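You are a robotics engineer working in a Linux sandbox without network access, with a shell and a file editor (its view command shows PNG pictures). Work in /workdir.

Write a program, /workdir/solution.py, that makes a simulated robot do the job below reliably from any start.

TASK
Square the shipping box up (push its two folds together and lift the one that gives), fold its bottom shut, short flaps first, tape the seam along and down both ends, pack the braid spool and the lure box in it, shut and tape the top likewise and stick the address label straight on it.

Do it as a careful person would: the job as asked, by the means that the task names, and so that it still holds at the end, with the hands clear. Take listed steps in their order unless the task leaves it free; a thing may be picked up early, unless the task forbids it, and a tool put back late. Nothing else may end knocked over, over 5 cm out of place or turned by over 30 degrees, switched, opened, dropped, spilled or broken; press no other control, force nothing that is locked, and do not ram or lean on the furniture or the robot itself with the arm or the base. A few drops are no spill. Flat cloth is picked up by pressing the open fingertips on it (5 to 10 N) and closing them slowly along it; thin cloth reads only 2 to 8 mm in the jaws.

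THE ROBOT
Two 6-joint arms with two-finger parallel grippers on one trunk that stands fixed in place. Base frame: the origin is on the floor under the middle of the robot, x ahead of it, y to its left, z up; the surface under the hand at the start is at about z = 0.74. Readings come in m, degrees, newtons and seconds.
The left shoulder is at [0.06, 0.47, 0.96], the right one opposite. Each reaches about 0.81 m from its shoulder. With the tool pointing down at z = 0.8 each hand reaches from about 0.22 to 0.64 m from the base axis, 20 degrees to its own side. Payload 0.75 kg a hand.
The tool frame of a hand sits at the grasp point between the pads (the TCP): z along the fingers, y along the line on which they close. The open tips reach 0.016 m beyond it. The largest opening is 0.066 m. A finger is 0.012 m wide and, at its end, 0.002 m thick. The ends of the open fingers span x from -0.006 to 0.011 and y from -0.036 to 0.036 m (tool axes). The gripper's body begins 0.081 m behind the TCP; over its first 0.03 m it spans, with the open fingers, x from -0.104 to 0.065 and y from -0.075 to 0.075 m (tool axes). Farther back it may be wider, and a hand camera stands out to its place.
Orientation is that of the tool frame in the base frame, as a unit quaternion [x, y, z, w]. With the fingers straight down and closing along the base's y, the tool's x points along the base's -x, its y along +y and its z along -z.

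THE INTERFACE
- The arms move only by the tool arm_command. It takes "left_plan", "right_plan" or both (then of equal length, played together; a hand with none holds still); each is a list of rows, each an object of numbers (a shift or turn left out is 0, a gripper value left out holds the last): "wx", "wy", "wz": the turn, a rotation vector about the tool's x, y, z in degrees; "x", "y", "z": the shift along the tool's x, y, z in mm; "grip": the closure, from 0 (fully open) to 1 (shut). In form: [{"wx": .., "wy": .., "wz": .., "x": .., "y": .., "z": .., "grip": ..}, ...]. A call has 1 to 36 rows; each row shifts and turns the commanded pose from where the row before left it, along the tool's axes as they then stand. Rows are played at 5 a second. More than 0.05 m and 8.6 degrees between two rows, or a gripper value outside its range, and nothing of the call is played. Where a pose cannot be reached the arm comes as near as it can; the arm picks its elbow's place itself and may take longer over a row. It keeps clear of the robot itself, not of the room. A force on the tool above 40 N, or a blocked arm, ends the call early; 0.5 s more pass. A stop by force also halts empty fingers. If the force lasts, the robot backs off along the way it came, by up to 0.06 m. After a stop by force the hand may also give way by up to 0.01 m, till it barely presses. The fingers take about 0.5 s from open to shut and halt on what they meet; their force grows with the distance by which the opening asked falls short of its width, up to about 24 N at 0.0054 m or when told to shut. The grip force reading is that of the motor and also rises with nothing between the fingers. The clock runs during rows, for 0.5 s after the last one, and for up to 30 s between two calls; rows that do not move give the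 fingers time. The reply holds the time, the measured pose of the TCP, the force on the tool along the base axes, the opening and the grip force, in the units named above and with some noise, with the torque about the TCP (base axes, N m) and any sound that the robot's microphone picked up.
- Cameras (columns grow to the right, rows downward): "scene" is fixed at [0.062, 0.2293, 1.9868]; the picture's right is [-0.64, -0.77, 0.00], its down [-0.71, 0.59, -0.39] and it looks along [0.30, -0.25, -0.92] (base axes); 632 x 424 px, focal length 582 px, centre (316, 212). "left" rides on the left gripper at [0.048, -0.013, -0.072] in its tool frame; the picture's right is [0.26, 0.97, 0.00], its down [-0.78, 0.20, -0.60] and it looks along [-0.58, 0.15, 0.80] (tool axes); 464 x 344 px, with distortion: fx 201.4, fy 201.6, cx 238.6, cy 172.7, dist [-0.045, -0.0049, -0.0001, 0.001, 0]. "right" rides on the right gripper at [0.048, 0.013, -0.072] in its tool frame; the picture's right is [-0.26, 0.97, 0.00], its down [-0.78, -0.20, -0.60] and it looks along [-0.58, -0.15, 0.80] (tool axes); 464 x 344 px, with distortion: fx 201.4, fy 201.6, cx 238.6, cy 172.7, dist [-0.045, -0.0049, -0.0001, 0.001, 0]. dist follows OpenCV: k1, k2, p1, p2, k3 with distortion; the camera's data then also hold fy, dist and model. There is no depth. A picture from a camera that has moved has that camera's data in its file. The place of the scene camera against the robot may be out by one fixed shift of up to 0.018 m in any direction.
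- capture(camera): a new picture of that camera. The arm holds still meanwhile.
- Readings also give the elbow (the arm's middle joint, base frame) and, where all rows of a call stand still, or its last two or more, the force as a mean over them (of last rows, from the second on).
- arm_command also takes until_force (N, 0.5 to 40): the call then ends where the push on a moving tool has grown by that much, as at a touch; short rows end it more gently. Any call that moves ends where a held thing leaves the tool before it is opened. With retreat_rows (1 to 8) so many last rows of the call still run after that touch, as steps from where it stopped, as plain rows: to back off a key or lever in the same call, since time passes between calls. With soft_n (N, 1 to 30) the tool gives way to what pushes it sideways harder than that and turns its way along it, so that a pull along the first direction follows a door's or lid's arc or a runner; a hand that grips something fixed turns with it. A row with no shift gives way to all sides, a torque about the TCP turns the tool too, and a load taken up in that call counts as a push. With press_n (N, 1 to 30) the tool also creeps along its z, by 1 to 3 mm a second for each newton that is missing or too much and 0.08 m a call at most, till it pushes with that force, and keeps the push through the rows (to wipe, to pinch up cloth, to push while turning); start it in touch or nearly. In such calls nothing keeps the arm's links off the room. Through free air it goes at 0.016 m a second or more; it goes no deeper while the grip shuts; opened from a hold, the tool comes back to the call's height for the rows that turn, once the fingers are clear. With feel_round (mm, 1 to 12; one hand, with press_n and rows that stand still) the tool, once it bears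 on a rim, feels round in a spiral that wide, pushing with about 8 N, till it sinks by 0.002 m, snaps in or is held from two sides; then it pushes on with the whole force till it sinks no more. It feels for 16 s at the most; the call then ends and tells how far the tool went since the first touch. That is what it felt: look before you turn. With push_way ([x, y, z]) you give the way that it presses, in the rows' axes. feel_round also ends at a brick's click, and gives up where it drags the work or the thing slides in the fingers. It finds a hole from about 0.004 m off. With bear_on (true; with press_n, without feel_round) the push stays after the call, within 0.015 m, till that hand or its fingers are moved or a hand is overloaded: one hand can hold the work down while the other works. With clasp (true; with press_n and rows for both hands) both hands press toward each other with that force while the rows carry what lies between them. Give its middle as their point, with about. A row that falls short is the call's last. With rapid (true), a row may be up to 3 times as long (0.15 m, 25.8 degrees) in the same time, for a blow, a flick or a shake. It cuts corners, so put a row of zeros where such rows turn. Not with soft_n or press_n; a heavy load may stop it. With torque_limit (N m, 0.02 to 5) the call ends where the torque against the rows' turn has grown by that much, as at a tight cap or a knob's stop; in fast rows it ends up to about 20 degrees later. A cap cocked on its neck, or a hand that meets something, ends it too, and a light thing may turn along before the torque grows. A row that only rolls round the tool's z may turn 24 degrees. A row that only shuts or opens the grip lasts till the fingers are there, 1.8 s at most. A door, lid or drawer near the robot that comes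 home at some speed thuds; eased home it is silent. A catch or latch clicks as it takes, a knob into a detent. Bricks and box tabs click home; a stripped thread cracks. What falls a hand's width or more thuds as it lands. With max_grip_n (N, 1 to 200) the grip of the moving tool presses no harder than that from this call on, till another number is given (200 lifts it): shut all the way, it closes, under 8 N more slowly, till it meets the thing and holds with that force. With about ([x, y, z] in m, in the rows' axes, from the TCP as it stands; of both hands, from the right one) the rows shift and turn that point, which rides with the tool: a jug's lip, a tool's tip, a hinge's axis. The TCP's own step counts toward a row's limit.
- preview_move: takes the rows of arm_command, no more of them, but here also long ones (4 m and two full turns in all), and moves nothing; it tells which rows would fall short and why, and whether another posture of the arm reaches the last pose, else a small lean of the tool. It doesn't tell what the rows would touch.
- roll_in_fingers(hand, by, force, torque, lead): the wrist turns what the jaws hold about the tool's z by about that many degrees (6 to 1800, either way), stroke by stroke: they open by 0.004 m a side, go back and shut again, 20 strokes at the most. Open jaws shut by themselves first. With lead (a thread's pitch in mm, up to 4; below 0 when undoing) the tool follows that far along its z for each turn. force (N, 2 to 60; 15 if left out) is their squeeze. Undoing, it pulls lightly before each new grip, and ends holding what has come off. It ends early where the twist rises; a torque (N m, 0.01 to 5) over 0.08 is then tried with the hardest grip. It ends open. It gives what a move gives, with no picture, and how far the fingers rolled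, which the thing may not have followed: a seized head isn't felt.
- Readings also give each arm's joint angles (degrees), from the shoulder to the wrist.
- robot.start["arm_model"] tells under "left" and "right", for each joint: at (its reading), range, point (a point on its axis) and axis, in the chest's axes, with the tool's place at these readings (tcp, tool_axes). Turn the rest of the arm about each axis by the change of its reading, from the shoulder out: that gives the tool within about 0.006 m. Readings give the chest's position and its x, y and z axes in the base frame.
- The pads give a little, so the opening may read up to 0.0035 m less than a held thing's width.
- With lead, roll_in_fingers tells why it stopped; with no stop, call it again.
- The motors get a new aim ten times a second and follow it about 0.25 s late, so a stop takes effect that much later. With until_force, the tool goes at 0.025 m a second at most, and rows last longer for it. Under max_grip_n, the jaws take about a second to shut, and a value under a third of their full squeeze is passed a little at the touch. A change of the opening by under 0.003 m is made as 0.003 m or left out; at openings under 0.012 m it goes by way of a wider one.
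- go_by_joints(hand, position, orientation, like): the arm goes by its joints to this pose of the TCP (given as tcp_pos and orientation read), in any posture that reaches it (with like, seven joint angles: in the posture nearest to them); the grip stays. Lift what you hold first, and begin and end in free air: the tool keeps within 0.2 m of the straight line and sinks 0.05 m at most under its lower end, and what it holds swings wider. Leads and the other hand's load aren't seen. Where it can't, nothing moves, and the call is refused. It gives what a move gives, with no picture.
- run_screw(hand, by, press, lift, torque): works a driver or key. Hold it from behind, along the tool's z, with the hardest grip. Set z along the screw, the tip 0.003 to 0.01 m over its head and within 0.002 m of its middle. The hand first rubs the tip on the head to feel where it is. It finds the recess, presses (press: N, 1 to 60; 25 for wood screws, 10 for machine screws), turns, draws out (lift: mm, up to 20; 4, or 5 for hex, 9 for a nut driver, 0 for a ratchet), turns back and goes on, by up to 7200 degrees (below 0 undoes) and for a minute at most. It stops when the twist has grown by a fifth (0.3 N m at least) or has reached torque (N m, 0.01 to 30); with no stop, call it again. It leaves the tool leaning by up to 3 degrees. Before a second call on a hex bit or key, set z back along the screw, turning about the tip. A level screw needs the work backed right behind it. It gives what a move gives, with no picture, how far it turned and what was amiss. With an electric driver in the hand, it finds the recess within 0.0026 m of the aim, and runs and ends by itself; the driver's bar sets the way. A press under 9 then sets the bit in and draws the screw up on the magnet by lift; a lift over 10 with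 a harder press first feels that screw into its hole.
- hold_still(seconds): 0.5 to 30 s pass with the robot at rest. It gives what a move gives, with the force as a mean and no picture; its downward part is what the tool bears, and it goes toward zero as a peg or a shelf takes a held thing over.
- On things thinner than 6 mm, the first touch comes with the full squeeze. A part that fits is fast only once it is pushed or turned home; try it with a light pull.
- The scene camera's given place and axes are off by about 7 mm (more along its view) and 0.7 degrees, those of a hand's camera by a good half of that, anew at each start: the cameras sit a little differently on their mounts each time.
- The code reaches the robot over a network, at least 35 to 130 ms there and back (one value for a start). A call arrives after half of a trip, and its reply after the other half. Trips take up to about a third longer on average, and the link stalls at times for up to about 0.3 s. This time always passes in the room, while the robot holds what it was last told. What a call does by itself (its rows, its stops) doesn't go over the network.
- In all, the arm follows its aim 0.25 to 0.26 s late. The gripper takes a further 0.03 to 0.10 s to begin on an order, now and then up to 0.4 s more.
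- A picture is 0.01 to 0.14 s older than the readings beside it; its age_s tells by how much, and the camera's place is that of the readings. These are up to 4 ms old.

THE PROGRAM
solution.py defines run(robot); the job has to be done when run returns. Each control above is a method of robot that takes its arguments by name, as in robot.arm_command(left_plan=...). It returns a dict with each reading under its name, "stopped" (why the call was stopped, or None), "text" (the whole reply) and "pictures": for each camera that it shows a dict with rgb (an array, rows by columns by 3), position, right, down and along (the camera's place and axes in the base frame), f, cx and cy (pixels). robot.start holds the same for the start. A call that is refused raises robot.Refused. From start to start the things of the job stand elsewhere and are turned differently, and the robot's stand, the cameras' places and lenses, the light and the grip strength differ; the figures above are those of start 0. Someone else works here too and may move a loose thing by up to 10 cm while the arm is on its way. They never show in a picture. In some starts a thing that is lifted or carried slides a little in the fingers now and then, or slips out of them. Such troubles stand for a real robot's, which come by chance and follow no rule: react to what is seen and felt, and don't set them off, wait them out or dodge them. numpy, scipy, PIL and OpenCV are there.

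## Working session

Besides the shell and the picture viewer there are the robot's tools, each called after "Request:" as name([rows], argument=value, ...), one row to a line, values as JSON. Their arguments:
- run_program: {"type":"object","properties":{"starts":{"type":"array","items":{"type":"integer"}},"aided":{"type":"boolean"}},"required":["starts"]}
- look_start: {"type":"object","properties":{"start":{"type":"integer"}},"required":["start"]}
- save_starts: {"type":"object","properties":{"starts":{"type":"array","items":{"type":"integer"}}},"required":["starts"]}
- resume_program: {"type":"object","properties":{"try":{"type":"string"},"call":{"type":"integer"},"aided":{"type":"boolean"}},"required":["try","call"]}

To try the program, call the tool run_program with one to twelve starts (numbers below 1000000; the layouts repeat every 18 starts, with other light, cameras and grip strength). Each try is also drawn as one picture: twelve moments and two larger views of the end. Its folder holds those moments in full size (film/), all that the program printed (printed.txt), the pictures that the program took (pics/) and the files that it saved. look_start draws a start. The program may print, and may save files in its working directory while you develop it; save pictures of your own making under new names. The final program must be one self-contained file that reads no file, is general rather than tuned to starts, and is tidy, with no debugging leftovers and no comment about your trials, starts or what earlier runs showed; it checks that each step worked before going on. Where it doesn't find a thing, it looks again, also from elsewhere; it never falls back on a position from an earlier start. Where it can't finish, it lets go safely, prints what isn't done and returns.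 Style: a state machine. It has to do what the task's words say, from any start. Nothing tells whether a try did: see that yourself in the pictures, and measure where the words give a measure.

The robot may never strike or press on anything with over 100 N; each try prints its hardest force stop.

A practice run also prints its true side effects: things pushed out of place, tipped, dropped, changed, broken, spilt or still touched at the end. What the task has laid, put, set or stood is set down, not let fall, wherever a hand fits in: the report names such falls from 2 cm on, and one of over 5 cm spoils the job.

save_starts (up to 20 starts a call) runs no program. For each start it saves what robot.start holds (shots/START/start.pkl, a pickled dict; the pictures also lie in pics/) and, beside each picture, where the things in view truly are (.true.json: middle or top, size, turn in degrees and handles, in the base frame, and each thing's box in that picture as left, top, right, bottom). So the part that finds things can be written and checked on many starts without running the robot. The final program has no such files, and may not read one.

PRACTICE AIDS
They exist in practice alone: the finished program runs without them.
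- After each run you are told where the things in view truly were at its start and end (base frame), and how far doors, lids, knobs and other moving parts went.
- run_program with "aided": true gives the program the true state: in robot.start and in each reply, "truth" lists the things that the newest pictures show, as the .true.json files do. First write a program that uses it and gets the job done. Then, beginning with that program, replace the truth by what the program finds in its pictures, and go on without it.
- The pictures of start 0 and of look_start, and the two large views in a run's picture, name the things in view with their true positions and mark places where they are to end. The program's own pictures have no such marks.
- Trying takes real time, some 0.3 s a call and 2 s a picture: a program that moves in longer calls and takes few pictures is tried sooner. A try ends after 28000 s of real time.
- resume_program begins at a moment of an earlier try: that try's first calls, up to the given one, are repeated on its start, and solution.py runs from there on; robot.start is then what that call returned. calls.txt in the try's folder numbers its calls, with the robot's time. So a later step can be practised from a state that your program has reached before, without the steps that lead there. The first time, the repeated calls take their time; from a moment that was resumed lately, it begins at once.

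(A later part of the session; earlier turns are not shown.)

Request:
run_program(starts=[57,60,63,64,67,68,69,70,71,72,77,80], aided=true)

```text
start 57: the program ran to its end; ended at 1192 s after 587 calls; force stops 0; side effects: none; picture: runs/120_start57/film.png
truly, at the start (base frame, m): shipping box middle [0.4, -0.14, 0.742], turned -90.0 degrees; braid spool middle [0.383, 0.111, 0.76], turned -95.0 degrees; shipping box inside top [0.355, -0.14, 0.828], turned -90.0 degrees; lure box middle [0.283, 0.071, 0.757], turned 96.0 degrees; address label middle [0.52, 0.09, 0.815], turned -90.0 degrees; shipping box left wall middle [0.4, -0.105, 0.749], turned to 2.0 degrees (shut 90.0, open 0.0); shipping box left bottom flap middle [0.31, -0.105, 0.749], turned to 0.0 degrees (shut 90.0, open 0.0); shipping box front bottom flap middle [0.306, -0.14, 0.742], turned to 0.0 degrees (shut 90.0, open 0.0); shipping box left top flap middle [0.49, -0.105, 0.749], turned to 0.0 degrees (shut 90.0, open 0.0); shipping box front top flap middle [0.494, -0.14, 0.742], turned to 0.0 degrees (shut 90.0, open 0.0); shipping box back wall middle [0.4, -0.31, 0.752], turned to 178.0 degrees (shut 90.0, open 0.0); shipping box back bottom flap middle [0.306, -0.31, 0.752], turned to 0.0 degrees (shut 90.0, open 0.0); shipping box back top flap middle [0.494, -0.31, 0.752], turned to 0.0 degrees (shut 90.0, open 0.0); label feeder middle [0.546, 0.09, 0.777], turned -90.0 degrees; leaflet middle [0.734, -0.225, 0.873], turned -90.0 degrees; red tape gun middle [0.414, -0.541, 0.769], turned 10.0 degrees
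truly, at the end (base frame, m): shipping box middle [0.413, -0.057, 0.792], turned -26.0 degrees; address label middle [0.396, -0.101, 0.845], turned -118.0 degrees; black crank grip middle [0.43, 0.435, 0.766], turned -90.0 degrees; flanged drag sleeve middle [0.43, 0.52, 0.759], turned -90.0 degrees; red tape gun middle [0.414, -0.543, 0.769], turned 9.0 degrees; gold cap nut middle [0.5, 0.45, 0.757], turned -90.0 degrees; black drag washer middle [0.5, 0.52, 0.759], turned -90.0 degrees; parts board middle [0.505, 0.535, 0.751], turned -90.0 degrees; crank arm middle [0.573, 0.46, 0.772], turned 180.0 degrees; shipping box back wall middle [0.342, -0.215, 0.792], turned to 92.2 degrees (shut 90.0, open 0.0); shipping box back top flap middle [0.361, -0.177, 0.843], turned to 90.2 degrees (shut 90.0, open 0.0); shipping box right top flap middle [0.448, -0.172, 0.839], turned to 90.0 degrees (shut 90.0, open 0.0)
truly, parts that move: shipping box left wall turns from 90 (shut) to 0 (open) degrees: 2 at the start, 2 to 135 on the way, 87.8 at the end; shipping box left bottom flap turns from 90 (shut) to 0 (open) degrees: 0 at the start, 0 to 144.6 on the way, 89.7 at the end; shipping box front bottom flap turns from 90 (shut) to 0 (open) degrees: 0 at the start, -11.1 to 90.3 on the way, 90 at the end; shipping box left top flap turns from 90 (shut) to 0 (open) degrees: 0 at the start, -1.4 to 143.7 on the way, 90 at the end; shipping box front top flap turns from 90 (shut) to 0 (open) degrees: 0 at the start, -2.1 to 90.3 on the way, 90.3 at the end; shipping box back wall turns from 90 (shut) to 0 (open) degrees: 178 at the start, 45 to 178 on the way, 92.2 at the end; shipping box back bottom flap turns from 90 (shut) to 0 (open) degrees: 0 at the start, -10.7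 to 90.3 on the way, 90 at the end; shipping box back top flap turns from 90 (shut) to 0 (open) degrees: 0 at the start, -1.9 to 90.3 on the way, 90.2 at the end
The box is packed, taped and labelled.

start 60: the program ran to its end; ended at 1108 s after 584 calls; force stops 0; side effects: none; picture: runs/120_start60/film.png
truly, at the start (base frame, m): shipping box middle [0.329, -0.102, 0.742], turned -75.0 degrees; braid spool middle [0.303, 0.188, 0.76], turned 84.0 degrees; shipping box inside top [0.286, -0.114, 0.828], turned -75.0 degrees; lure box middle [0.405, 0.12, 0.757], turned -109.0 degrees; address label middle [0.552, 0.164, 0.815], turned -93.0 degrees; shipping box back wall middle [0.374, -0.266, 0.752], turned to 178.0 degrees (shut 90.0, open 0.0); shipping box front top flap middle [0.42, -0.078, 0.742], turned to 0.0 degrees (shut 90.0, open 0.0); shipping box back top flap middle [0.464, -0.242, 0.752], turned to 0.0 degrees (shut 90.0, open 0.0); shipping box left wall middle [0.32, -0.069, 0.749], turned to 2.0 degrees (shut 90.0, open 0.0); shipping box left top flap middle [0.407, -0.045, 0.749], turned to 0.0 degrees (shut 90.0, open 0.0); shipping box front bottom flap middle [0.239, -0.127, 0.742], turned to 0.0 degrees (shut 90.0, open 0.0); shipping box back bottom flap middle [0.283, -0.291, 0.752], turned to 0.0 degrees (shut 90.0, open 0.0); shipping box left bottom flap middle [0.233, -0.092, 0.749], turned to 0.0 degrees (shut 90.0, open 0.0); leaflet middle [0.713, -0.15, 0.873], turned -94.0 degrees; label feeder middle [0.578, 0.163, 0.777], turned -93.0 degrees; red tape gun middle [0.428, -0.533, 0.769], turned -1.0 degrees
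truly, at the end (base frame, m): address label middle [0.439, -0.061, 0.845], turned -125.0 degrees; black crank grip middle [0.43, 0.485, 0.766], turned -90.0 degrees; red tape gun middle [0.434, -0.536, 0.769], turned -2.0 degrees; flanged drag sleeve middle [0.43, 0.57, 0.759], turned -90.0 degrees; gold cap nut middle [0.5, 0.5, 0.757], turned -90.0 degrees; black drag washer middle [0.5, 0.57, 0.759], turned -90.0 degrees; parts board middle [0.505, 0.585, 0.751], turned -90.0 degrees; crank arm middle [0.573, 0.51, 0.772], turned 180.0 degrees
truly, parts that move: shipping box back wall turns from 90 (shut) to 0 (open) degrees: 178 at the start, 45 to 178 on the way, 91.4 at the end; shipping box front top flap turns from 90 (shut) to 0 (open) degrees: 0 at the start, 0 to 90.3 on the way, 90.3 at the end; shipping box back top flap turns from 90 (shut) to 0 (open) degrees: 0 at the start, -1.4 to 90.3 on the way, 90.1 at the end; shipping box left wall turns from 90 (shut) to 0 (open) degrees: 2 at the start, 2 to 135 on the way, 88.6 at the end; shipping box left top flap turns from 90 (shut) to 0 (open) degrees: 0 at the start, -1.2 to 144 on the way, 90 at the end; shipping box front bottom flap turns from 90 (shut) to 0 (open) degrees: 0 at the start, -9.9 to 90.3 on the way, 90 at the end; shipping box back bottom flap turns from 90 (shut) to 0 (open) degrees: 0 at the start, -9.7 to 90.3 on the way, 90 at the end; shipping box left bottom flap turns from 90 (shut) to 0 (open) degrees: 0 at the start, 0 to 143.9 on the way, 89.7 at the end
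The box is packed, taped and labelled.

start 63: the program ran to its end; ended at 1176 s after 601 calls; force stops 1, the hardest at 40 N; side effects: none; picture: runs/120_start63/film.png
truly, at the start (base frame, m): shipping box middle [0.342, -0.052, 0.742], turned -74.0 degrees; braid spool middle [0.404, 0.209, 0.76], turned 34.0 degrees; shipping box inside top [0.299, -0.065, 0.828], turned -74.0 degrees; lure box middle [0.3, 0.275, 0.757], turned 68.0 degrees; address label middle [0.563, 0.175, 0.815], turned -92.0 degrees; shipping box left wall middle [0.332, -0.019, 0.749], turned to 2.0 degrees (shut 90.0, open 0.0); shipping box left bottom flap middle [0.246, -0.044, 0.749], turned to 0.0 degrees (shut 90.0, open 0.0); shipping box front bottom flap middle [0.252, -0.078, 0.742], turned to 0.0 degrees (shut 90.0, open 0.0); shipping box left top flap middle [0.418, 0.006, 0.749], turned to 0.0 degrees (shut 90.0, open 0.0); shipping box front top flap middle [0.432, -0.026, 0.742], turned to 0.0 degrees (shut 90.0, open 0.0); shipping box back wall middle [0.389, -0.215, 0.752], turned to 178.0 degrees (shut 90.0, open 0.0); shipping box back bottom flap middle [0.299, -0.242, 0.752], turned to 0.0 degrees (shut 90.0, open 0.0); shipping box back top flap middle [0.479, -0.189, 0.752], turned to 0.0 degrees (shut 90.0, open 0.0); red tape gun middle [0.417, -0.408, 0.769], turned 4.0 degrees; label feeder middle [0.589, 0.174, 0.777], turned -92.0 degrees; leaflet middle [0.719, -0.177, 0.873], turned -94.0 degrees
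truly, at the end (base frame, m): shipping box middle [0.463, -0.014, 0.792], turned -34.0 degrees; address label middle [0.44, -0.057, 0.845], turned -124.0 degrees; black crank grip middle [0.43, 0.535, 0.766], turned -90.0 degrees; red tape gun middle [0.426, -0.415, 0.769], turned -3.0 degrees; gold cap nut middle [0.5, 0.55, 0.757], turned -90.0 degrees; flanged drag sleeve middle [0.43, 0.62, 0.759], turned -90.0 degrees; black drag washer middle [0.5, 0.62, 0.759], turned -90.0 degrees; crank arm middle [0.573, 0.56, 0.772], turned -180.0 degrees; parts board middle [0.505, 0.635, 0.751], turned -90.0 degrees
truly, parts that move: shipping box left wall turns from 90 (shut) to 0 (open) degrees: 2 at the start, 2 to 135 on the way, 88 at the end; shipping box left bottom flap turns from 90 (shut) to 0 (open) degrees: 0 at the start, 0 to 144.4 on the way, 89.7 at the end; shipping box front bottom flap turns from 90 (shut) to 0 (open) degrees: 0 at the start, -12.9 to 90.3 on the way, 90 at the end; shipping box left top flap turns from 90 (shut) to 0 (open) degrees: 0 at the start, -1.4 to 143.4 on the way, 90 at the end; shipping box front top flap turns from 90 (shut) to 0 (open) degrees: 0 at the start, 0 to 90.3 on the way, 90.3 at the end; shipping box back wall turns from 90 (shut) to 0 (open) degrees: 178 at the start, 45 to 178 on the way, 92 at the end; shipping box back bottom flap turns from 90 (shut) to 0 (open) degrees: 0 at the start, -12.6 to 90.3 on the way, 90 at the end; shipping box back top flap turns from 90 (shut) to 0 (open) degrees: 0 at the start, -1.6 to 90.3 on the way, 90.1 at the end
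Trouble in lift_fold: stopped in row 4 (left hand): the force on the tool passed its limit at 40 N (the readings are from after the stop); the commanded pose is now the measured one
The box is packed, taped and labelled.

start 64: the program ran to its end; ended at 1112 s after 583 calls; force stops 0; side effects: none; picture: runs/120_start64/film.png
truly, at the start (base frame, m): shipping box middle [0.379, -0.121, 0.742], turned -81.0 degrees; braid spool middle [0.368, 0.204, 0.76], turned 61.0 degrees; shipping box inside top [0.335, -0.128, 0.828], turned -81.0 degrees; lure box middle [0.349, 0.106, 0.757], turned -4.0 degrees; address label middle [0.513, 0.147, 0.815], turned -73.0 degrees; label feeder middle [0.538, 0.154, 0.777], turned -73.0 degrees; shipping box back wall middle [0.405, -0.289, 0.752], turned to 178.0 degrees (shut 90.0, open 0.0); shipping box back bottom flap middle [0.312, -0.304, 0.752], turned to 0.0 degrees (shut 90.0, open 0.0); shipping box left wall middle [0.374, -0.087, 0.749], turned to 2.0 degrees (shut 90.0, open 0.0); shipping box front bottom flap middle [0.287, -0.136, 0.742], turned to 0.0 degrees (shut 90.0, open 0.0); shipping box left bottom flap middle [0.285, -0.1, 0.749], turned to 0.0 degrees (shut 90.0, open 0.0); shipping box back top flap middle [0.498, -0.275, 0.752], turned to 0.0 degrees (shut 90.0, open 0.0); shipping box front top flap middle [0.472, -0.107, 0.742], turned to 0.0 degrees (shut 90.0, open 0.0); shipping box left top flap middle [0.463, -0.073, 0.749], turned to 0.0 degrees (shut 90.0, open 0.0); leaflet middle [0.711, -0.171, 0.873], turned -89.0 degrees; black crank grip middle [0.43, 0.485, 0.766], turned -90.0 degrees
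truly, at the end (base frame, m): shipping box middle [0.434, -0.056, 0.792], turned -30.0 degrees; address label middle [0.413, -0.098, 0.845], turned -120.0 degrees; black crank grip middle [0.43, 0.485, 0.766], turned -90.0 degrees; flanged drag sleeve middle [0.43, 0.57, 0.759], turned -90.0 degrees; gold cap nut middle [0.5, 0.5, 0.757], turned -90.0 degrees; red tape gun middle [0.499, -0.496, 0.769], turned 12.0 degrees; black drag washer middle [0.5, 0.57, 0.759], turned -90.0 degrees; parts board middle [0.505, 0.585, 0.751], turned -90.0 degrees; crank arm middle [0.573, 0.51, 0.772], turned 180.0 degrees; shipping box back wall middle [0.351, -0.208, 0.792], turned to 92.0 degrees (shut 90.0, open 0.0); shipping box back top flap middle [0.373, -0.171, 0.843], turned to 89.7 degrees (shut 90.0, open 0.0); label feeder middle [0.538, 0.154, 0.777], turned -73.0 degrees
truly, parts that move: shipping box back wall turns from 90 (shut) to 0 (open) degrees: 178 at the start, 45 to 178 on the way, 92 at the end; shipping box back bottom flap turns from 90 (shut) to 0 (open) degrees: 0 at the start, -12.1 to 90.3 on the way, 90 at the end; shipping box left wall turns from 90 (shut) to 0 (open) degrees: 2 at the start, 2 to 135 on the way, 88 at the end; shipping box front bottom flap turns from 90 (shut) to 0 (open) degrees: 0 at the start, -11.4 to 90.3 on the way, 90 at the end; shipping box left bottom flap turns from 90 (shut) to 0 (open) degrees: 0 at the start, 0 to 144.2 on the way, 89.7 at the end; shipping box back top flap turns from 90 (shut) to 0 (open) degrees: 0 at the start, -1.1 to 90.3 on the way, 89.7 at the end; shipping box front top flap turns from 90 (shut) to 0 (open) degrees: 0 at the start, 0 to 90.3 on the way, 90.3 at the end; shipping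 box left top flap turns from 90 (shut) to 0 (open) degrees: 0 at the start, -1.4 to 143.3 on the way, 90 at the end
The box is packed, taped and labelled.

start 67: the program ran to its end; ended at 1315 s after 670 calls; force stops 0; side effects: none; picture: runs/120_start67/film.png
truly, at the start (base frame, m): braid spool middle [0.429, 0.101, 0.76], turned 48.0 degrees; shipping box inside top [0.414, -0.137, 0.828], turned -84.0 degrees; lure box middle [0.316, 0.144, 0.757], turned 75.0 degrees; address label middle [0.55, 0.08, 0.815], turned -87.0 degrees; shipping box back bottom flap middle [0.383, -0.311, 0.752], turned to 0.0 degrees (shut 90.0, open 0.0); shipping box front bottom flap middle [0.365, -0.142, 0.742], turned to 0.0 degrees (shut 90.0, open 0.0); shipping box left bottom flap middle [0.366, -0.106, 0.749], turned to 0.0 degrees (shut 90.0, open 0.0); shipping box back wall middle [0.476, -0.301, 0.752], turned to 178.0 degrees (shut 90.0, open 0.0); shipping box left wall middle [0.455, -0.097, 0.749], turned to 2.0 degrees (shut 90.0, open 0.0); label feeder middle [0.576, 0.081, 0.777], turned -87.0 degrees; shipping box back top flap middle [0.569, -0.291, 0.752], turned to 0.0 degrees (shut 90.0, open 0.0); shipping box front top flap middle [0.552, -0.122, 0.742], turned to 0.0 degrees (shut 90.0, open 0.0); shipping box left top flap middle [0.545, -0.088, 0.749], turned to 0.0 degrees (shut 90.0, open 0.0); red tape gun middle [0.441, -0.52, 0.769], turned 15.0 degrees; leaflet middle [0.75, -0.236, 0.873], turned -98.0 degrees; black crank grip middle [0.48, 0.435, 0.766], turned -90.0 degrees
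truly, at the end (base frame, m): address label middle [0.405, -0.09, 0.845], turned -117.0 degrees; black crank grip middle [0.48, 0.435, 0.766], turned -90.0 degrees; red tape gun middle [0.446, -0.523, 0.769], turned 14.0 degrees; flanged drag sleeve middle [0.48, 0.52, 0.759], turned -90.0 degrees; gold cap nut middle [0.55, 0.45, 0.757], turned -90.0 degrees; black drag washer middle [0.55, 0.52, 0.759], turned -90.0 degrees; parts board middle [0.555, 0.535, 0.751], turned -90.0 degrees; shipping box back wall middle [0.35, -0.205, 0.792], turned to 92.0 degrees (shut 90.0, open 0.0); shipping box back top flap middle [0.37, -0.167, 0.843], turned to 90.1 degrees (shut 90.0, open 0.0); crank arm middle [0.623, 0.46, 0.772], turned -180.0 degrees
truly, parts that move: shipping box back bottom flap turns from 90 (shut) to 0 (open) degrees: 0 at the start, -12.6 to 90.3 on the way, 90 at the end; shipping box front bottom flap turns from 90 (shut) to 0 (open) degrees: 0 at the start, -11 to 90.3 on the way, 90 at the end; shipping box left bottom flap turns from 90 (shut) to 0 (open) degrees: 0 at the start, 0 to 143.6 on the way, 89.7 at the end; shipping box back wall turns from 90 (shut) to 0 (open) degrees: 178 at the start, 45 to 178 on the way, 92 at the end; shipping box left wall turns from 90 (shut) to 0 (open) degrees: 2 at the start, 2 to 135 on the way, 88 at the end; shipping box back top flap turns from 90 (shut) to 0 (open) degrees: 0 at the start, -2 to 90.3 on the way, 90.1 at the end; shipping box front top flap turns from 90 (shut) to 0 (open) degrees: 0 at the start, -0.8 to 90.3 on the way, 90.3 at the end; shipping box left top flap turns from 90 (shut) to 0 (open) degrees: 0 at the start, -1.6 to 143.3 on the way, 90 at the end
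The box is packed, taped and labelled.

start 68: the program ran to its end; ended at 741 s after 429 calls; force stops 0; side effects: order gun is still touched; picture: runs/120_start68/film.png
truly, at the start (base frame, m): shipping box middle [0.38, -0.106, 0.742], turned -88.0 degrees; braid spool middle [0.457, 0.135, 0.76], turned -109.0 degrees; shipping box inside top [0.336, -0.107, 0.828], turned -88.0 degrees; lure box middle [0.36, 0.125, 0.757], turned -87.0 degrees; address label middle [0.611, 0.129, 0.815], turned -84.0 degrees; shipping box left bottom flap middle [0.289, -0.074, 0.749], turned to 0.0 degrees (shut 90.0, open 0.0); shipping box left wall middle [0.379, -0.071, 0.749], turned to 2.0 degrees (shut 90.0, open 0.0); shipping box front bottom flap middle [0.286, -0.109, 0.742], turned to 0.0 degrees (shut 90.0, open 0.0); shipping box left top flap middle [0.469, -0.067, 0.749], turned to 0.0 degrees (shut 90.0, open 0.0); shipping box front top flap middle [0.474, -0.102, 0.742], turned to 0.0 degrees (shut 90.0, open 0.0); shipping box back bottom flap middle [0.293, -0.279, 0.752], turned to 0.0 degrees (shut 90.0, open 0.0); shipping box back wall middle [0.386, -0.275, 0.752], turned to 178.0 degrees (shut 90.0, open 0.0); shipping box back top flap middle [0.48, -0.272, 0.752], turned to 0.0 degrees (shut 90.0, open 0.0); label feeder middle [0.637, 0.131, 0.777], turned -84.0 degrees; leaflet middle [0.752, -0.178, 0.873], turned -82.0 degrees
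truly, at the end (base frame, m): shipping box middle [0.4, -0.219, 0.876], turned 129.0 degrees; braid spool middle [0.457, 0.135, 0.76], turned -109.0 degrees; shipping box inside top [0.333, -0.274, 0.921], turned 129.0 degrees; lure box middle [0.36, 0.125, 0.757], turned -87.0 degrees; address label middle [0.611, 0.129, 0.815], turned -84.0 degrees; red tape gun middle [-0.093, -0.446, 1.265], turned -177.0 degrees; black crank grip middle [0.48, 0.485, 0.766], turned -90.0 degrees; flanged drag sleeve middle [0.48, 0.57, 0.759], turned -90.0 degrees; gold cap nut middle [0.55, 0.5, 0.757], turned -90.0 degrees; black drag washer middle [0.55, 0.57, 0.759], turned -90.0 degrees; parts board middle [0.555, 0.585, 0.751], turned -90.0 degrees; crank arm middle [0.623, 0.51, 0.772], turned -180.0 degrees; shipping box back bottom flap middle [0.275, -0.313, 0.967], turned to 23.6 degrees (shut 90.0, open 0.0)
truly, parts that move: shipping box left bottom flap turns from 90 (shut) to 0 (open) degrees: 0 at the start, 0 to 144.3 on the way, 88.9 at the end; shipping box left wall turns from 90 (shut) to 0 (open) degrees: 2 at the start, 2 to 135 on the way, 87.8 at the end; shipping box front bottom flap turns from 90 (shut) to 0 (open) degrees: 0 at the start, -10.9 to 90.3 on the way, 53.2 at the end; shipping box left top flap turns from 90 (shut) to 0 (open) degrees: 0 at the start, -1.4 to 0 on the way, -1.1 at the end; shipping box front top flap turns from 90 (shut) to 0 (open) degrees: 0 at the start, -5.5 to 6 on the way, -1.1 at the end; shipping box back bottom flap turns from 90 (shut) to 0 (open) degrees: 0 at the start, -11.1 to 60.4 on the way, 23.6 at the end; shipping box back wall turns from 90 (shut) to 0 (open) degrees: 178 at the start, 45 to 178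 on the way, 92.2 at the end; shipping box back top flap turns from 90 (shut) to 0 (open) degrees: 0 at the start, -2.6 to 16.1 on the way, 5.1 at the end
Trouble in return_gun: a pose was out of reach
Trouble in recover: it found no way there; nothing moved
Trouble in recover: it found no way there; nothing moved
Trouble in recover: it found no way there; nothing moved
Trouble in recover: it found no way there; nothing moved
Trouble in recover: it found no way there; nothing moved
Trouble in recover: it found no way there; nothing moved
Trouble in recover: it found no way there; nothing moved
Trouble in recover: it found no way there; nothing moved
Trouble in return_gun: a pose was out of reach
Trouble in leave: a pose was out of reach
Not done: tape the bottom, pack the box, fold the top shut, tape the top, stick the label on

start 69: the program ran to its end; ended at 1141 s after 577 calls; force stops 0; side effects: none; picture: runs/120_start69/film.png
truly, at the start (base frame, m): braid spool middle [0.493, 0.196, 0.76], turned 94.0 degrees; shipping box inside top [0.389, -0.039, 0.828], turned -99.0 degrees; lure box middle [0.34, 0.194, 0.757], turned -90.0 degrees; address label middle [0.642, 0.171, 0.815], turned -92.0 degrees; shipping box front bottom flap middle [0.34, -0.032, 0.742], turned to 0.0 degrees (shut 90.0, open 0.0); shipping box left bottom flap middle [0.349, 0.003, 0.749], turned to 0.0 degrees (shut 90.0, open 0.0); shipping box back bottom flap middle [0.313, -0.199, 0.752], turned to 0.0 degrees (shut 90.0, open 0.0); shipping box left wall middle [0.438, -0.012, 0.749], turned to 2.0 degrees (shut 90.0, open 0.0); shipping box back wall middle [0.406, -0.214, 0.752], turned to 178.0 degrees (shut 90.0, open 0.0); shipping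 box left top flap middle [0.527, -0.026, 0.749], turned to 0.0 degrees (shut 90.0, open 0.0); shipping box front top flap middle [0.525, -0.061, 0.742], turned to 0.0 degrees (shut 90.0, open 0.0); shipping box back top flap middle [0.498, -0.229, 0.752], turned to 0.0 degrees (shut 90.0, open 0.0)
truly, at the end (base frame, m): shipping box middle [0.447, -0.028, 0.792], turned -34.0 degrees; address label middle [0.424, -0.065, 0.845], turned -125.0 degrees; black crank grip middle [0.48, 0.535, 0.766], turned -90.0 degrees; red tape gun middle [0.459, -0.424, 0.769], turned -7.0 degrees; flanged drag sleeve middle [0.48, 0.62, 0.759], turned -90.0 degrees; gold cap nut middle [0.55, 0.55, 0.757], turned -90.0 degrees; black drag washer middle [0.55, 0.62, 0.759], turned -90.0 degrees
truly, parts that move: shipping box front bottom flap turns from 90 (shut) to 0 (open) degrees: 0 at the start, -12 to 90.3 on the way, 90 at the end; shipping box left bottom flap turns from 90 (shut) to 0 (open) degrees: 0 at the start, 0 to 144.2 on the way, 89.7 at the end; shipping box back bottom flap turns from 90 (shut) to 0 (open) degrees: 0 at the start, -12.2 to 90.3 on the way, 90 at the end; shipping box left wall turns from 90 (shut) to 0 (open) degrees: 2 at the start, 2 to 135 on the way, 88.2 at the end; shipping box back wall turns from 90 (shut) to 0 (open) degrees: 178 at the start, 45 to 178 on the way, 91.8 at the end; shipping box left top flap turns from 90 (shut) to 0 (open) degrees: 0 at the start, -1.5 to 142.8 on the way, 90 at the end; shipping box front top flap turns from 90 (shut) to 0 (open) degrees: 0 at the start, 0 to 90.3 on the way, 90.3 at the end; shipping box back top flap turns from 90 (shut) to 0 (open) degrees: 0 at the start, -1.6 to 90.3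 on the way, 90.2 at the end
The box is packed, taped and labelled.

start 70: the program ran to its end; ended at 1080 s after 572 calls; force stops 0; side effects: none; picture: runs/120_start70/film.png
truly, at the start (base frame, m): shipping box middle [0.463, -0.073, 0.742], turned -73.0 degrees; braid spool middle [0.438, 0.17, 0.76], turned 127.0 degrees; shipping box inside top [0.42, -0.086, 0.828], turned -73.0 degrees; lure box middle [0.329, 0.174, 0.757], turned -110.0 degrees; address label middle [0.553, 0.155, 0.815], turned -93.0 degrees; shipping box left bottom flap middle [0.367, -0.066, 0.749], turned to 0.0 degrees (shut 90.0, open 0.0); shipping box front bottom flap middle [0.373, -0.101, 0.742], turned to 0.0 degrees (shut 90.0, open 0.0); shipping box left wall middle [0.453, -0.04, 0.749], turned to 2.0 degrees (shut 90.0, open 0.0); shipping box back bottom flap middle [0.423, -0.263, 0.752], turned to 0.0 degrees (shut 90.0, open 0.0); shipping box back wall middle [0.513, -0.236, 0.752], turned to 178.0 degrees (shut 90.0, open 0.0); shipping box left top flap middle [0.539, -0.014, 0.749], turned to 0.0 degrees (shut 90.0, open 0.0); shipping box front top flap middle [0.553, -0.046, 0.742], turned to 0.0 degrees (shut 90.0, open 0.0); shipping box back top flap middle [0.602, -0.208, 0.752], turned to 0.0 degrees (shut 90.0, open 0.0); label feeder middle [0.579, 0.153, 0.777], turned -93.0 degrees; red tape gun middle [0.524, -0.422, 0.769], turned 3.0 degrees
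truly, at the end (base frame, m): address label middle [0.43, -0.064, 0.845], turned -124.0 degrees; black crank grip middle [0.48, 0.535, 0.766], turned -90.0 degrees; flanged drag sleeve middle [0.48, 0.62, 0.759], turned -90.0 degrees; gold cap nut middle [0.55, 0.55, 0.757], turned -90.0 degrees; red tape gun middle [0.527, -0.417, 0.769], turned 13.0 degrees; black drag washer middle [0.55, 0.62, 0.759], turned -90.0 degrees
truly, parts that move: shipping box left bottom flap turns from 90 (shut) to 0 (open) degrees: 0 at the start, 0 to 144.3 on the way, 89.7 at the end; shipping box front bottom flap turns from 90 (shut) to 0 (open) degrees: 0 at the start, -9.8 to 90.3 on the way, 90 at the end; shipping box left wall turns from 90 (shut) to 0 (open) degrees: 2 at the start, 2 to 135 on the way, 88.6 at the end; shipping box back bottom flap turns from 90 (shut) to 0 (open) degrees: 0 at the start, -10.6 to 90.3 on the way, 90 at the end; shipping box back wall turns from 90 (shut) to 0 (open) degrees: 178 at the start, 45 to 178 on the way, 91.4 at the end; shipping box left top flap turns from 90 (shut) to 0 (open) degrees: 0 at the start, -1.3 to 143.6 on the way, 90 at the end; shipping box front top flap turns from 90 (shut) to 0 (open) degrees: 0 at the start, 0 to 90.3 on the way, 90.3 at the end; shipping box back top flap turns from 90 (shut) to 0 (open) degrees: 0 at the start, -1.3 to 90.3 on the way, 90.2 at the end
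The box is packed, taped and labelled.

start 71: the program ran to its end; ended at 1098 s after 574 calls; force stops 0; side effects: none; picture: runs/120_start71/film.png
truly, at the start (base frame, m): shipping box middle [0.447, -0.12, 0.742], turned -83.0 degrees; braid spool middle [0.433, 0.094, 0.76], turned -19.0 degrees; shipping box inside top [0.402, -0.125, 0.828], turned -83.0 degrees; lure box middle [0.399, 0.208, 0.757], turned 146.0 degrees; address label middle [0.59, 0.139, 0.815], turned -88.0 degrees; shipping box left bottom flap middle [0.353, -0.096, 0.749], turned to 0.0 degrees (shut 90.0, open 0.0); shipping box front bottom flap middle [0.353, -0.131, 0.742], turned to 0.0 degrees (shut 90.0, open 0.0); shipping box left wall middle [0.443, -0.085, 0.749], turned to 2.0 degrees (shut 90.0, open 0.0); shipping box back bottom flap middle [0.373, -0.3, 0.752], turned to 0.0 degrees (shut 90.0, open 0.0); shipping box left top flap middle [0.532, -0.075, 0.749], turned to 0.0 degrees (shut 90.0, open 0.0); shipping box back wall middle [0.466, -0.289, 0.752], turned to 178.0 degrees (shut 90.0, open 0.0); shipping box front top flap middle [0.54, -0.11, 0.742], turned to 0.0 degrees (shut 90.0, open 0.0); shipping box back top flap middle [0.559, -0.278, 0.752], turned to 0.0 degrees (shut 90.0, open 0.0); label feeder middle [0.616, 0.14, 0.777], turned -88.0 degrees
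truly, at the end (base frame, m): address label middle [0.429, -0.063, 0.845], turned -124.0 degrees; black crank grip middle [0.53, 0.485, 0.766], turned -90.0 degrees; flanged drag sleeve middle [0.53, 0.57, 0.759], turned -90.0 degrees; red tape gun middle [0.554, -0.489, 0.769], turned 20.0 degrees; gold cap nut middle [0.6, 0.5, 0.757], turned -90.0 degrees; black drag washer middle [0.6, 0.57, 0.759], turned -90.0 degrees
truly, parts that move: shipping box left bottom flap turns from 90 (shut) to 0 (open) degrees: 0 at the start, 0 to 144.6 on the way, 89.7 at the end; shipping box front bottom flap turns from 90 (shut) to 0 (open) degrees: 0 at the start, -11.2 to 90.3 on the way, 90 at the end; shipping box left wall turns from 90 (shut) to 0 (open) degrees: 2 at the start, 2 to 135 on the way, 87.8 at the end; shipping box back bottom flap turns from 90 (shut) to 0 (open) degrees: 0 at the start, -14.8 to 90.3 on the way, 90 at the end; shipping box left top flap turns from 90 (shut) to 0 (open) degrees: 0 at the start, -1.2 to 143.8 on the way, 90 at the end; shipping box back wall turns from 90 (shut) to 0 (open) degrees: 178 at the start, 45 to 178 on the way, 92.2 at the end; shipping box front top flap turns from 90 (shut) to 0 (open) degrees: 0 at the start, 0 to 90.3 on the way, 90.3 at the end; shipping box back top flap turns from 90 (shut) to 0 (open) degrees: 0 at the start, -1.6 to 90.3 on the way, 90.1 at the end
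The box is packed, taped and labelled.

start 72: the program ran to its end; ended at 912 s after 454 calls; force stops 0; side effects: none; picture: runs/120_start72/film.png
truly, at the start (base frame, m): shipping box middle [0.4, -0.09, 0.742], turned -90.0 degrees; braid spool middle [0.358, 0.067, 0.76], turned -87.0 degrees; shipping box inside top [0.355, -0.09, 0.828], turned -90.0 degrees; lure box middle [0.29, 0.14, 0.757], turned -87.0 degrees; address label middle [0.52, 0.14, 0.815], turned -90.0 degrees; label feeder middle [0.546, 0.14, 0.777], turned -90.0 degrees; shipping box left bottom flap middle [0.31, -0.055, 0.749], turned to 0.0 degrees (shut 90.0, open 0.0); shipping box left wall middle [0.4, -0.055, 0.749], turned to 2.0 degrees (shut 90.0, open 0.0); shipping box front bottom flap middle [0.306, -0.09, 0.742], turned to 0.0 degrees (shut 90.0, open 0.0); shipping box left top flap middle [0.49, -0.055, 0.749], turned to 0.0 degrees (shut 90.0, open 0.0); shipping box back bottom flap middle [0.306, -0.26, 0.752], turned to 0.0 degrees (shut 90.0, open 0.0); black crank grip middle [0.43, 0.485, 0.766], turned -90.0 degrees; shipping box back wall middle [0.4, -0.26, 0.752], turned to 178.0 degrees (shut 90.0, open 0.0); shipping box front top flap middle [0.494, -0.09, 0.742], turned to 0.0 degrees (shut 90.0, open 0.0); shipping box back top flap middle [0.494, -0.26, 0.752], turned to 0.0 degrees (shut 90.0, open 0.0); crank arm middle [0.573, 0.51, 0.772], turned -180.0 degrees
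truly, at the end (base frame, m): shipping box middle [0.369, -0.001, 0.792], turned 1.0 degrees; braid spool middle [0.358, 0.069, 0.76], turned -87.0 degrees; shipping box inside top [0.369, -0.088, 0.748], turned 1.0 degrees; lure box middle [0.243, 0.159, 0.757], turned -77.0 degrees; address label middle [0.52, 0.14, 0.815], turned -90.0 degrees; red tape gun middle [0.419, -0.493, 0.769], turned 9.0 degrees; parts board middle [0.505, 0.585, 0.751], turned -90.0 degrees; shipping box back top flap middle [0.377, -0.174, 0.886], turned to 0.9 degrees (shut 90.0, open 0.0); crank arm middle [0.573, 0.51, 0.772], turned -180.0 degrees
truly, parts that move: shipping box left bottom flap turns from 90 (shut) to 0 (open) degrees: 0 at the start, 0 to 144.6 on the way, 89.9 at the end; shipping box left wall turns from 90 (shut) to 0 (open) degrees: 2 at the start, 2 to 135 on the way, 87.7 at the end; shipping box front bottom flap turns from 90 (shut) to 0 (open) degrees: 0 at the start, -11 to 90.3 on the way, 90.2 at the end; shipping box left top flap turns from 90 (shut) to 0 (open) degrees: 0 at the start, -1.5 to 0 on the way, -1.2 at the end; shipping box back bottom flap turns from 90 (shut) to 0 (open) degrees: 0 at the start, -12.3 to 90.3 on the way, 90.1 at the end; shipping box back wall turns from 90 (shut) to 0 (open) degrees: 178 at the start, 45 to 178 on the way, 92.3 at the end; shipping box front top flap turns from 90 (shut) to 0 (open) degrees: 0 at the start, 0 to 6.1 on the way, 1 at the end; shipping box back top flap turns from 90 (shut) to 0 (open) degrees: 0 at the start, -1.2 to 2.1 on the way, 0.9 at the end
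Not done: pack the box, fold the top shut, tape the top, stick the label on

start 77: the program ran to its end; ended at 1201 s after 609 calls; force stops 0; side effects: none; picture: runs/120_start77/film.png
truly, at the start (base frame, m): shipping box middle [0.385, -0.166, 0.742], turned -77.0 degrees; braid spool middle [0.399, 0.04, 0.76], turned 93.0 degrees; shipping box inside top [0.341, -0.176, 0.828], turned -77.0 degrees; lure box middle [0.338, 0.147, 0.757], turned -33.0 degrees; address label middle [0.56, 0.111, 0.815], turned -92.0 degrees; shipping box left wall middle [0.377, -0.132, 0.749], turned to 2.0 degrees (shut 90.0, open 0.0); shipping box left top flap middle [0.464, -0.112, 0.749], turned to 0.0 degrees (shut 90.0, open 0.0); shipping box left bottom flap middle [0.289, -0.152, 0.749], turned to 0.0 degrees (shut 90.0, open 0.0); label feeder middle [0.586, 0.11, 0.777], turned -92.0 degrees; shipping box front top flap middle [0.476, -0.145, 0.742], turned to 0.0 degrees (shut 90.0, open 0.0); shipping box front bottom flap middle [0.293, -0.187, 0.742], turned to 0.0 degrees (shut 90.0, open 0.0); shipping box back bottom flap middle [0.331, -0.353, 0.752], turned to 0.0 degrees (shut 90.0, open 0.0); shipping box back wall middle [0.423, -0.332, 0.752], turned to 178.0 degrees (shut 90.0, open 0.0); shipping box back top flap middle [0.514, -0.311, 0.752], turned to 0.0 degrees (shut 90.0, open 0.0); black crank grip middle [0.43, 0.435, 0.766], turned -90.0 degrees; red tape gun middle [0.414, -0.545, 0.769], turned 7.0 degrees
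truly, at the end (base frame, m): address label middle [0.41, -0.07, 0.845], turned -124.0 degrees; black crank grip middle [0.43, 0.435, 0.766], turned -90.0 degrees; flanged drag sleeve middle [0.43, 0.52, 0.759], turned -90.0 degrees; red tape gun middle [0.429, -0.559, 0.769], turned 2.0 degrees; gold cap nut middle [0.5, 0.45, 0.757], turned -90.0 degrees; black drag washer middle [0.5, 0.52, 0.759], turned -90.0 degrees; parts board middle [0.505, 0.535, 0.751], turned -90.0 degrees; crank arm middle [0.573, 0.46, 0.772], turned -180.0 degrees; shipping box back wall middle [0.339, -0.175, 0.792], turned to 92.1 degrees (shut 90.0, open 0.0)
truly, parts that move: shipping box left wall turns from 90 (shut) to 0 (open) degrees: 2 at the start, 2 to 135 on the way, 87.9 at the end; shipping box left top flap turns from 90 (shut) to 0 (open) degrees: 0 at the start, -1.2 to 143.6 on the way, 90 at the end; shipping box left bottom flap turns from 90 (shut) to 0 (open) degrees: 0 at the start, 0 to 144.6 on the way, 89.7 at the end; shipping box front top flap turns from 90 (shut) to 0 (open) degrees: 0 at the start, -1.1 to 90.3 on the way, 90.3 at the end; shipping box front bottom flap turns from 90 (shut) to 0 (open) degrees: 0 at the start, -10.1 to 90.3 on the way, 90 at the end; shipping box back bottom flap turns from 90 (shut) to 0 (open) degrees: 0 at the start, -11.2 to 90.3 on the way, 90 at the end; shipping box back wall turns from 90 (shut) to 0 (open) degrees: 178 at the start, 45 to 178 on the way, 92.1 at the end; shipping box back top flap turns from 90 (shut) to 0 (open) degrees: 0 at the start, -1.8 to 90.3 on the way, 90.2 at the end
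The box is packed, taped and labelled.

start 80: the program ran to its end; ended at 1426 s after 751 calls; force stops 0; side effects: none; picture: runs/120_start80/film.png
truly, at the start (base frame, m): braid spool middle [0.464, 0.036, 0.76], turned 100.0 degrees; shipping box inside top [0.405, -0.14, 0.828], turned -90.0 degrees; lure box middle [0.363, 0.125, 0.757], turned -11.0 degrees; address label middle [0.57, 0.09, 0.815], turned -90.0 degrees; shipping box back bottom flap middle [0.356, -0.31, 0.752], turned to 0.0 degrees (shut 90.0, open 0.0); shipping box left bottom flap middle [0.36, -0.105, 0.749], turned to 0.0 degrees (shut 90.0, open 0.0); shipping box front bottom flap middle [0.356, -0.14, 0.742], turned to 0.0 degrees (shut 90.0, open 0.0); shipping box back wall middle [0.45, -0.31, 0.752], turned to 178.0 degrees (shut 90.0, open 0.0); label feeder middle [0.596, 0.09, 0.777], turned -90.0 degrees; shipping box left wall middle [0.45, -0.105, 0.749], turned to 2.0 degrees (shut 90.0, open 0.0); shipping box back top flap middle [0.544, -0.31, 0.752], turned to 0.0 degrees (shut 90.0, open 0.0); shipping box front top flap middle [0.544, -0.14, 0.742], turned to 0.0 degrees (shut 90.0, open 0.0); shipping box left top flap middle [0.54, -0.105, 0.749], turned to 0.0 degrees (shut 90.0, open 0.0); black crank grip middle [0.48, 0.435, 0.766], turned -90.0 degrees
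truly, at the end (base frame, m): shipping box middle [0.413, -0.062, 0.792], turned -23.0 degrees; address label middle [0.396, -0.107, 0.845], turned -115.0 degrees; black crank grip middle [0.48, 0.435, 0.766], turned -90.0 degrees; red tape gun middle [0.468, -0.543, 0.769], turned 10.0 degrees; flanged drag sleeve middle [0.48, 0.52, 0.759], turned -90.0 degrees; gold cap nut middle [0.55, 0.45, 0.757], turned -90.0 degrees; black drag washer middle [0.55, 0.52, 0.759], turned -90.0 degrees; shipping box back wall middle [0.349, -0.224, 0.792], turned to 91.8 degrees (shut 90.0, open 0.0); shipping box back top flap middle [0.366, -0.184, 0.843], turned to 90.1 degrees (shut 90.0, open 0.0); parts board middle [0.555, 0.535, 0.751], turned -90.0 degrees; crank arm middle [0.623, 0.46, 0.772], turned -180.0 degrees; shipping box right top flap middle [0.453, -0.175, 0.839], turned to 90.0 degrees (shut 90.0, open 0.0)
truly, parts that move: shipping box back bottom flap turns from 90 (shut) to 0 (open) degrees: 0 at the start, -12 to 90.3 on the way, 90 at the end; shipping box left bottom flap turns from 90 (shut) to 0 (open) degrees: 0 at the start, 0 to 143.5 on the way, 89.7 at the end; shipping box front bottom flap turns from 90 (shut) to 0 (open) degrees: 0 at the start, -10.5 to 90.3 on the way, 90 at the end; shipping box back wall turns from 90 (shut) to 0 (open) degrees: 178 at the start, 45 to 178 on the way, 91.8 at the end; shipping box left wall turns from 90 (shut) to 0 (open) degrees: 2 at the start, 2 to 135 on the way, 88.2 at the end; shipping box back top flap turns from 90 (shut) to 0 (open) degrees: 0 at the start, -1.4 to 90.3 on the way, 90.1 at the end; shipping box front top flap turns from 90 (shut) to 0 (open) degrees: 0 at the start, -0.1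 to 90.3 on the way, 90.3 at the end; shipping box left top flap turns from 90 (shut) to 0 (open) degrees: 0 at the start, -1.2 to 142.7 on the way, 90 at the end
The box is packed, taped and labelled.
```

```bash
cd /workdir; dev/S 120 63 67 68 72 80 | sed 's/(LIM.-[0-9]*) //g; s/| .*//; s/,Fa)//g' | cut -c1-800; for s in 57 60 63 64 67 68 69 70 71 72 77 80; do echo "$s: $(grep GAS runs/120_start$s/log.txt | awk '{printf "%s %s%s; ",substr($2,1,1),$3,($6=="True"?"":" "$4" "$5" NO")}')"; done
```

```text
63: Su0 PlBl44 (SINGl7) PuFo69 LiFo81 (#90stopped in row 4 (left hand): the force on the tool passed its limit) (TROUBLE in lift_fold) Re90 ChOp93 PlBl98 PuFo108 LiFo117 ChOp147 PiFl152 LiBl156 TaFrFl160 OpBo167 ChSq174 FoShFl178 FoLoFl188 ChFl224 FeGu225 StTa239 FiTa262 ReGu300 ChGu312 ChTa314 TuOv318 PlBo337 (T-60,0 PiIt342 PlIt355 PiIt369 PlIt382 ShEn396 FoShFl400 ShEn406 FoShFl410 FoLoFl420 ChFl456 FeGu457 StTa470 FiTa493 ReGu525 ChGu537 ChTa539 PiLa543 LaLa560 PrLa581 Le600 #601 
67: Su0 PlBl44 PuFo69 LiFo80 ChOp97 PlBl102 PuFo113 LiFo125 ChOp155 PiFl160 LiBl164 TaFrFl169 OpBo176 ChSq183 FoShFl187 FoLoFl197 ChFl233 FeGu234 StTa248 FiTa275 ReGu307 ChGu320 ChTa322 TuOv327 PlBo346 (T-60,0 PlBo356 (T-60,0 PiIt361 PlBo375 (T-60,0 PiIt380 PlBo395 (T-60,0 PiIt400 PlIt412 PiIt426 PlIt438 ShEn452 FoShFl456 ShEn462 FoShFl466 FoLoFl476 ChFl512 FeGu513 StTa526 FiTa550 ReGu582 ChGu595 ChTa597 PiLa603 MaRo607 PiLa613 LaLa630 PrLa650 Le669 #670 
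68: Su0 PlBl44 PuFo67 LiFo78 ChOp108 PiFl113 LiBl118 TaFrFl123 OpBo130 ChSq137 FoShFl141 FoLoFl151 ChFl187 HoFl189 ChFl196 FeGu197 StTa212 FiTa239 ReGu277 ChGu289 ChTa291 (T-100,0 (T-60,0 (T-20,0 (T20,0 (T60,0 (T100,0 (T-122,14 (T-122,30 (T-122,47 (T122,14 (T122,30 (T122,47 HoFl295 ChFl302 FeGu303 StTa318 FiTa345 ReGu383 (#387None ["right hand out of reach, approached as far as the arm can: ro) (TROUBLE in return_gun) Re388 (TROUBLE in recover) Re390 (TROUBLE in recover) Re392 (TROUBLE in recover) Re394 (#395None ['right hand out of reach, approached as far as the arm can: ro) (TROUBLE in recover) Re397 (#398None ['right hand out of reach, approached as far as the arm can: ro) (TROUBLE in recover) Re400 (#401None ['right hand out of reach, approached as far as the arm can: ro) (TROUBLE in 
72: Su0 PlBl44 PuFo68 ChOp79 PlBl84 PuFo95 LiFo105 ChOp135 PiFl140 LiBl144 TaFrFl149 OpBo156 ChSq163 FoShFl167 FoLoFl177 ChFl213 FeGu214 StTa227 FiTa251 ReGu289 ChGu302 ChTa304 TuOv309 PlBo328 (T-60,0 PiIt333 PlBo345 (T-60,0 PiIt350 PlBo361 (T-60,0 PiIt366 PlBo379 (T-60,0 PiIt384 PlBo397 (T-60,0 PiIt402 PlBo415 (T-60,0 PiIt420 PlBo434 (T-60,0 PiIt439 Re450 Le453 #454 
80: Su0 PlBl44 PuFo68 LiFo79 ChOp109 PiFl114 LiBl119 TaFrFl124 OpBo131 ChSq138 FoShFl142 FoLoFl152 ChFl188 FeGu189 StTa203 FiTa227 ReGu265 ChGu278 ChTa280 TuOv286 PlBo305 (T-60,0 PiIt310 PlIt325 PuItBa338 PlBo342 (T-60,0 PlBo352 (T-60,0 PiIt357 PlIt370 PiIt384 PlBo396 (T-60,0 PiIt401 PlIt414 ShEn428 FoShFl432 ShEn438 FoShFl442 FoLoFl452 ChFl488 FeGu489 StTa503 FiTa527 ReGu565 ChGu578 ChTa580 (T-122,47 HoFl586 ChFl593 FeGu594 StTa608 FiTa632 ReGu662 ChGu675 ChTa677 PiLa683 MaRo687 PiLa693 LaLa709 PrLa731 Le750 #751 
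57: r -0/0.78; l 0/0.70; l 0/1.00; r 2/0.79; 
60: r -2/0.76; l 12/0.70; l 1/1.00; r -2/0.74; 
63: r -2/0.80; l -4/1.00; l 1/1.00; r -2/0.80; 
64: r -2/0.62; l 2/1.00; l 3/1.00; r -1/0.76; 
67: r -1/0.73; l -0/0.48 -49/0.15 51/0.57 NO; l 0/0.52 -49/0.14 50/0.62 NO; l -0/0.57; l 0/1.00; r -1/0.70; 
68: r -4/0.65; r -3/0.67; 
69: r -3/0.69; l 11/0.74; l 1/1.00; r -2/0.74; 
70: r -3/0.63; l -6/0.86; l -0/1.00; r 1/0.64; 
71: r 0/0.55; l 3/0.96; l -1/1.00; r 0/0.66; 
72: r -1/0.61; 
77: r -3/0.77; l -2/0.88; l 0/1.00; r 0/0.72; 
80: r -2/0.74; l 1/1.00; l 2/1.00; l 1/0.84; r -2/0.77; r -1/0.78; 
```

```bash
cd /workdir; C=170 dev/R 120 68 148 197 | sed 's/LIM. -*[0-9]*//; s/ [-0-9?]* [-0-9?]* [-0-9?]* [-0-9?]*\]/]/'
```

```text
#148 |l 308 70 1102 e 0 -1 -2 |r 346 -256 1176 e -3 -4 2 
      seen 383 -110 876 y-37 c90 [-4 98 90 85]
== fold_long_flaps end 0
#152 |r 431 -150 1069 e -1 -2 6 w53.0
#153 |r 422 -162 1011 e 0 -1 3 w53.0
#154 |r 391 -204 941 e 1 -1 5 w33.0 || 380 -135 877 y-47 c90 [-1 90 -1 87]
#155 |l 414 29 1053 e 2 2 0 w0.0
#156 |l 415 27 1003 e 2 0 1 w0.0
#157 |l 393 3 1005 e -1 0 0 w0.0
#158 |l 389 -5 1005 e 1 1 1 w0.0 || 380 -136 877 y-46 c89 [0 90 -1 87]
#159 |l 386 -13 1002 e 5 1 1 w0.0 || 378 -138 876 y-45 c88 [3 90 -1 87]
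#160 |l 375 -25 1001 e 0 -2 5 w0.0 || 367 -141 877 y-41 c88 [4 90 1 87]
#161 |l 370 -30 990 e 1 1 0 w0.0 || 361 -142 876 y-38 c88 [4 90 1 87]
#162 |l 366 -36 983 e 2 0 2 w0.0 || 355 -146 876 y-36 c88 [4 90 2 87]
#163 |l 356 -42 969 e -4 0 -3 w0.0 || 345 -150 876 y-31 c88 [3 90 2 87]
#164 |l 357 -45 960 e 0 1 -2 w0.0 || 344 -150 876 y-31 c88 [3 90 2 87]
#165 |l 356 -50 953 e 1 -1 2 w0.0 || 341 -154 876 y-29 c88 [2 90 2 87]
#166 |l 354 -52 951 e -1 -3 11 w0.0 || 339 -156 876 y-29 c88 [2 90 1 87]
#167 |l 351 -52 943 e -4 -2 3 w0.0 || 339 -158 876 y-29 c88 [4 90 1 87]
#168 |l 351 -55 940 e -3 -5 14 w0.0 || 339 -160 876 y-29 c88 [3 90 1 87]
#169 |r 381 -218 1055 e 1 -3 2 w33.0 || 339 -161 876 y-29 c88 [3 88 1 87]
#170 |r 266 -188 1075 e -1 -2 3 w0.0
#171 |r 269 -186 1012 e 2 -1 9 w0.0
#172 |r 289 -157 1005 e -2 -2 2 w0.0 || 339 -161 876 y-29 c88 [3 88 1 87]
#173 |r 302 -141 999 e 1 -1 2 w0.0
#174 |r 311 -125 993 e 0 2 5 w0.0 || 339 -161 876 y-29 c88 [3 88 10 87]
#175 |r 318 -117 979 e 0 1 6 w0.0 || 340 -160 876 y-29 c88 [3 88 20 88]
#176 |r 323 -110 967 e 0 2 11 w0.0 || 340 -160 876 y-29 c88 [3 88 32 88]
#177 |r 326 -106 949 e 1 3 12 w0.0 || 335 -170 876 y-33 c91 [-0 88 56 87]
#178 |r 326 -108 948 e 1 2 11 w0.0 || 334 -171 876 y-33 c91 [-1 89 56 87]
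#179 |l 372 -29 994 e 3 0 -3 w0.0 || 334 -171 876 y-33 c91 [-2 89 57 87]
#180 |l 407 -81 1010 e 8 8 2 || 339 -174 877 y-33 c88 [8 88 58 89]
#181 |l 410 -84 991 e 15 10 12 || 339 -175 876 y-33 c88 [12 88 57 89]
#182 |l 408 -90 978 e 15 9 15 || 338 -176 876 y-33 c88 [19 88 58 89]
#183 |l 404 -96 976 e 15 7 28 || 337 -179 876 y-33 c88 [25 88 60 89]
#184 |l 399 -102 972 e 12 4 34 || 336 -179 876 y-33 c88 [38 88 60 89]
#185 |l 398 -103 972 e 12 3 44 || 336 -180 876 y-33 c88 [38 88 60 90]
#186 |r 293 -151 989 e -1 -2 2 w0.0 || 320 -198 875 y-40 c92 [40 89 33 89]
#187 |r 297 -521 1080 e -3 -1 0 || 319 -198 875 y-40 c92 [45 89 23 89]
== check_flaps end 0
      seen 327 -195 876 y-39 c90 [90 90 90 90]
#189 |l 375 -112 1005 e -12 -6 -4 || 323 -190 881 y-36 c91 [24 88 23 87]
== hold_flaps end 0
#190 |r 297 -521 1080 e -3 -1 0 || 324 -190 880 y-36 c91 [24 88 23 87]
#191 |l 340 -184 1017 e 10 8 9  || 307 -249 891 y-52 up -0.97 c91 [36 88 23 88]
#192 |l 341 -187 994 e 11 4 15  || 310 -250 884 y-54 up -0.99 c91 [54 88 23 88]
#193 |l 338 -187 975 e 8 4 12  || 310 -248 882 y-53 up -0.99 c91 [70 88 23 89]
#194 |l 333 -189 971 e 3 2 23  || 308 -250 884 y-54 up -0.99 c92 [77 88 23 89]
#195 |l 317 -196 954 e -13 -5 16 || 315 -244 876 y-52 c92 [72 88 24 89]
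#196 |l 322 -197 948 e -8 -6 20 || 316 -245 876 y-52 c92 [85 89 24 90]
== check_flaps end 0
      seen 325 -243 876 y-52 c90 [90 90 90 90]
== fetch_gun end 0
```

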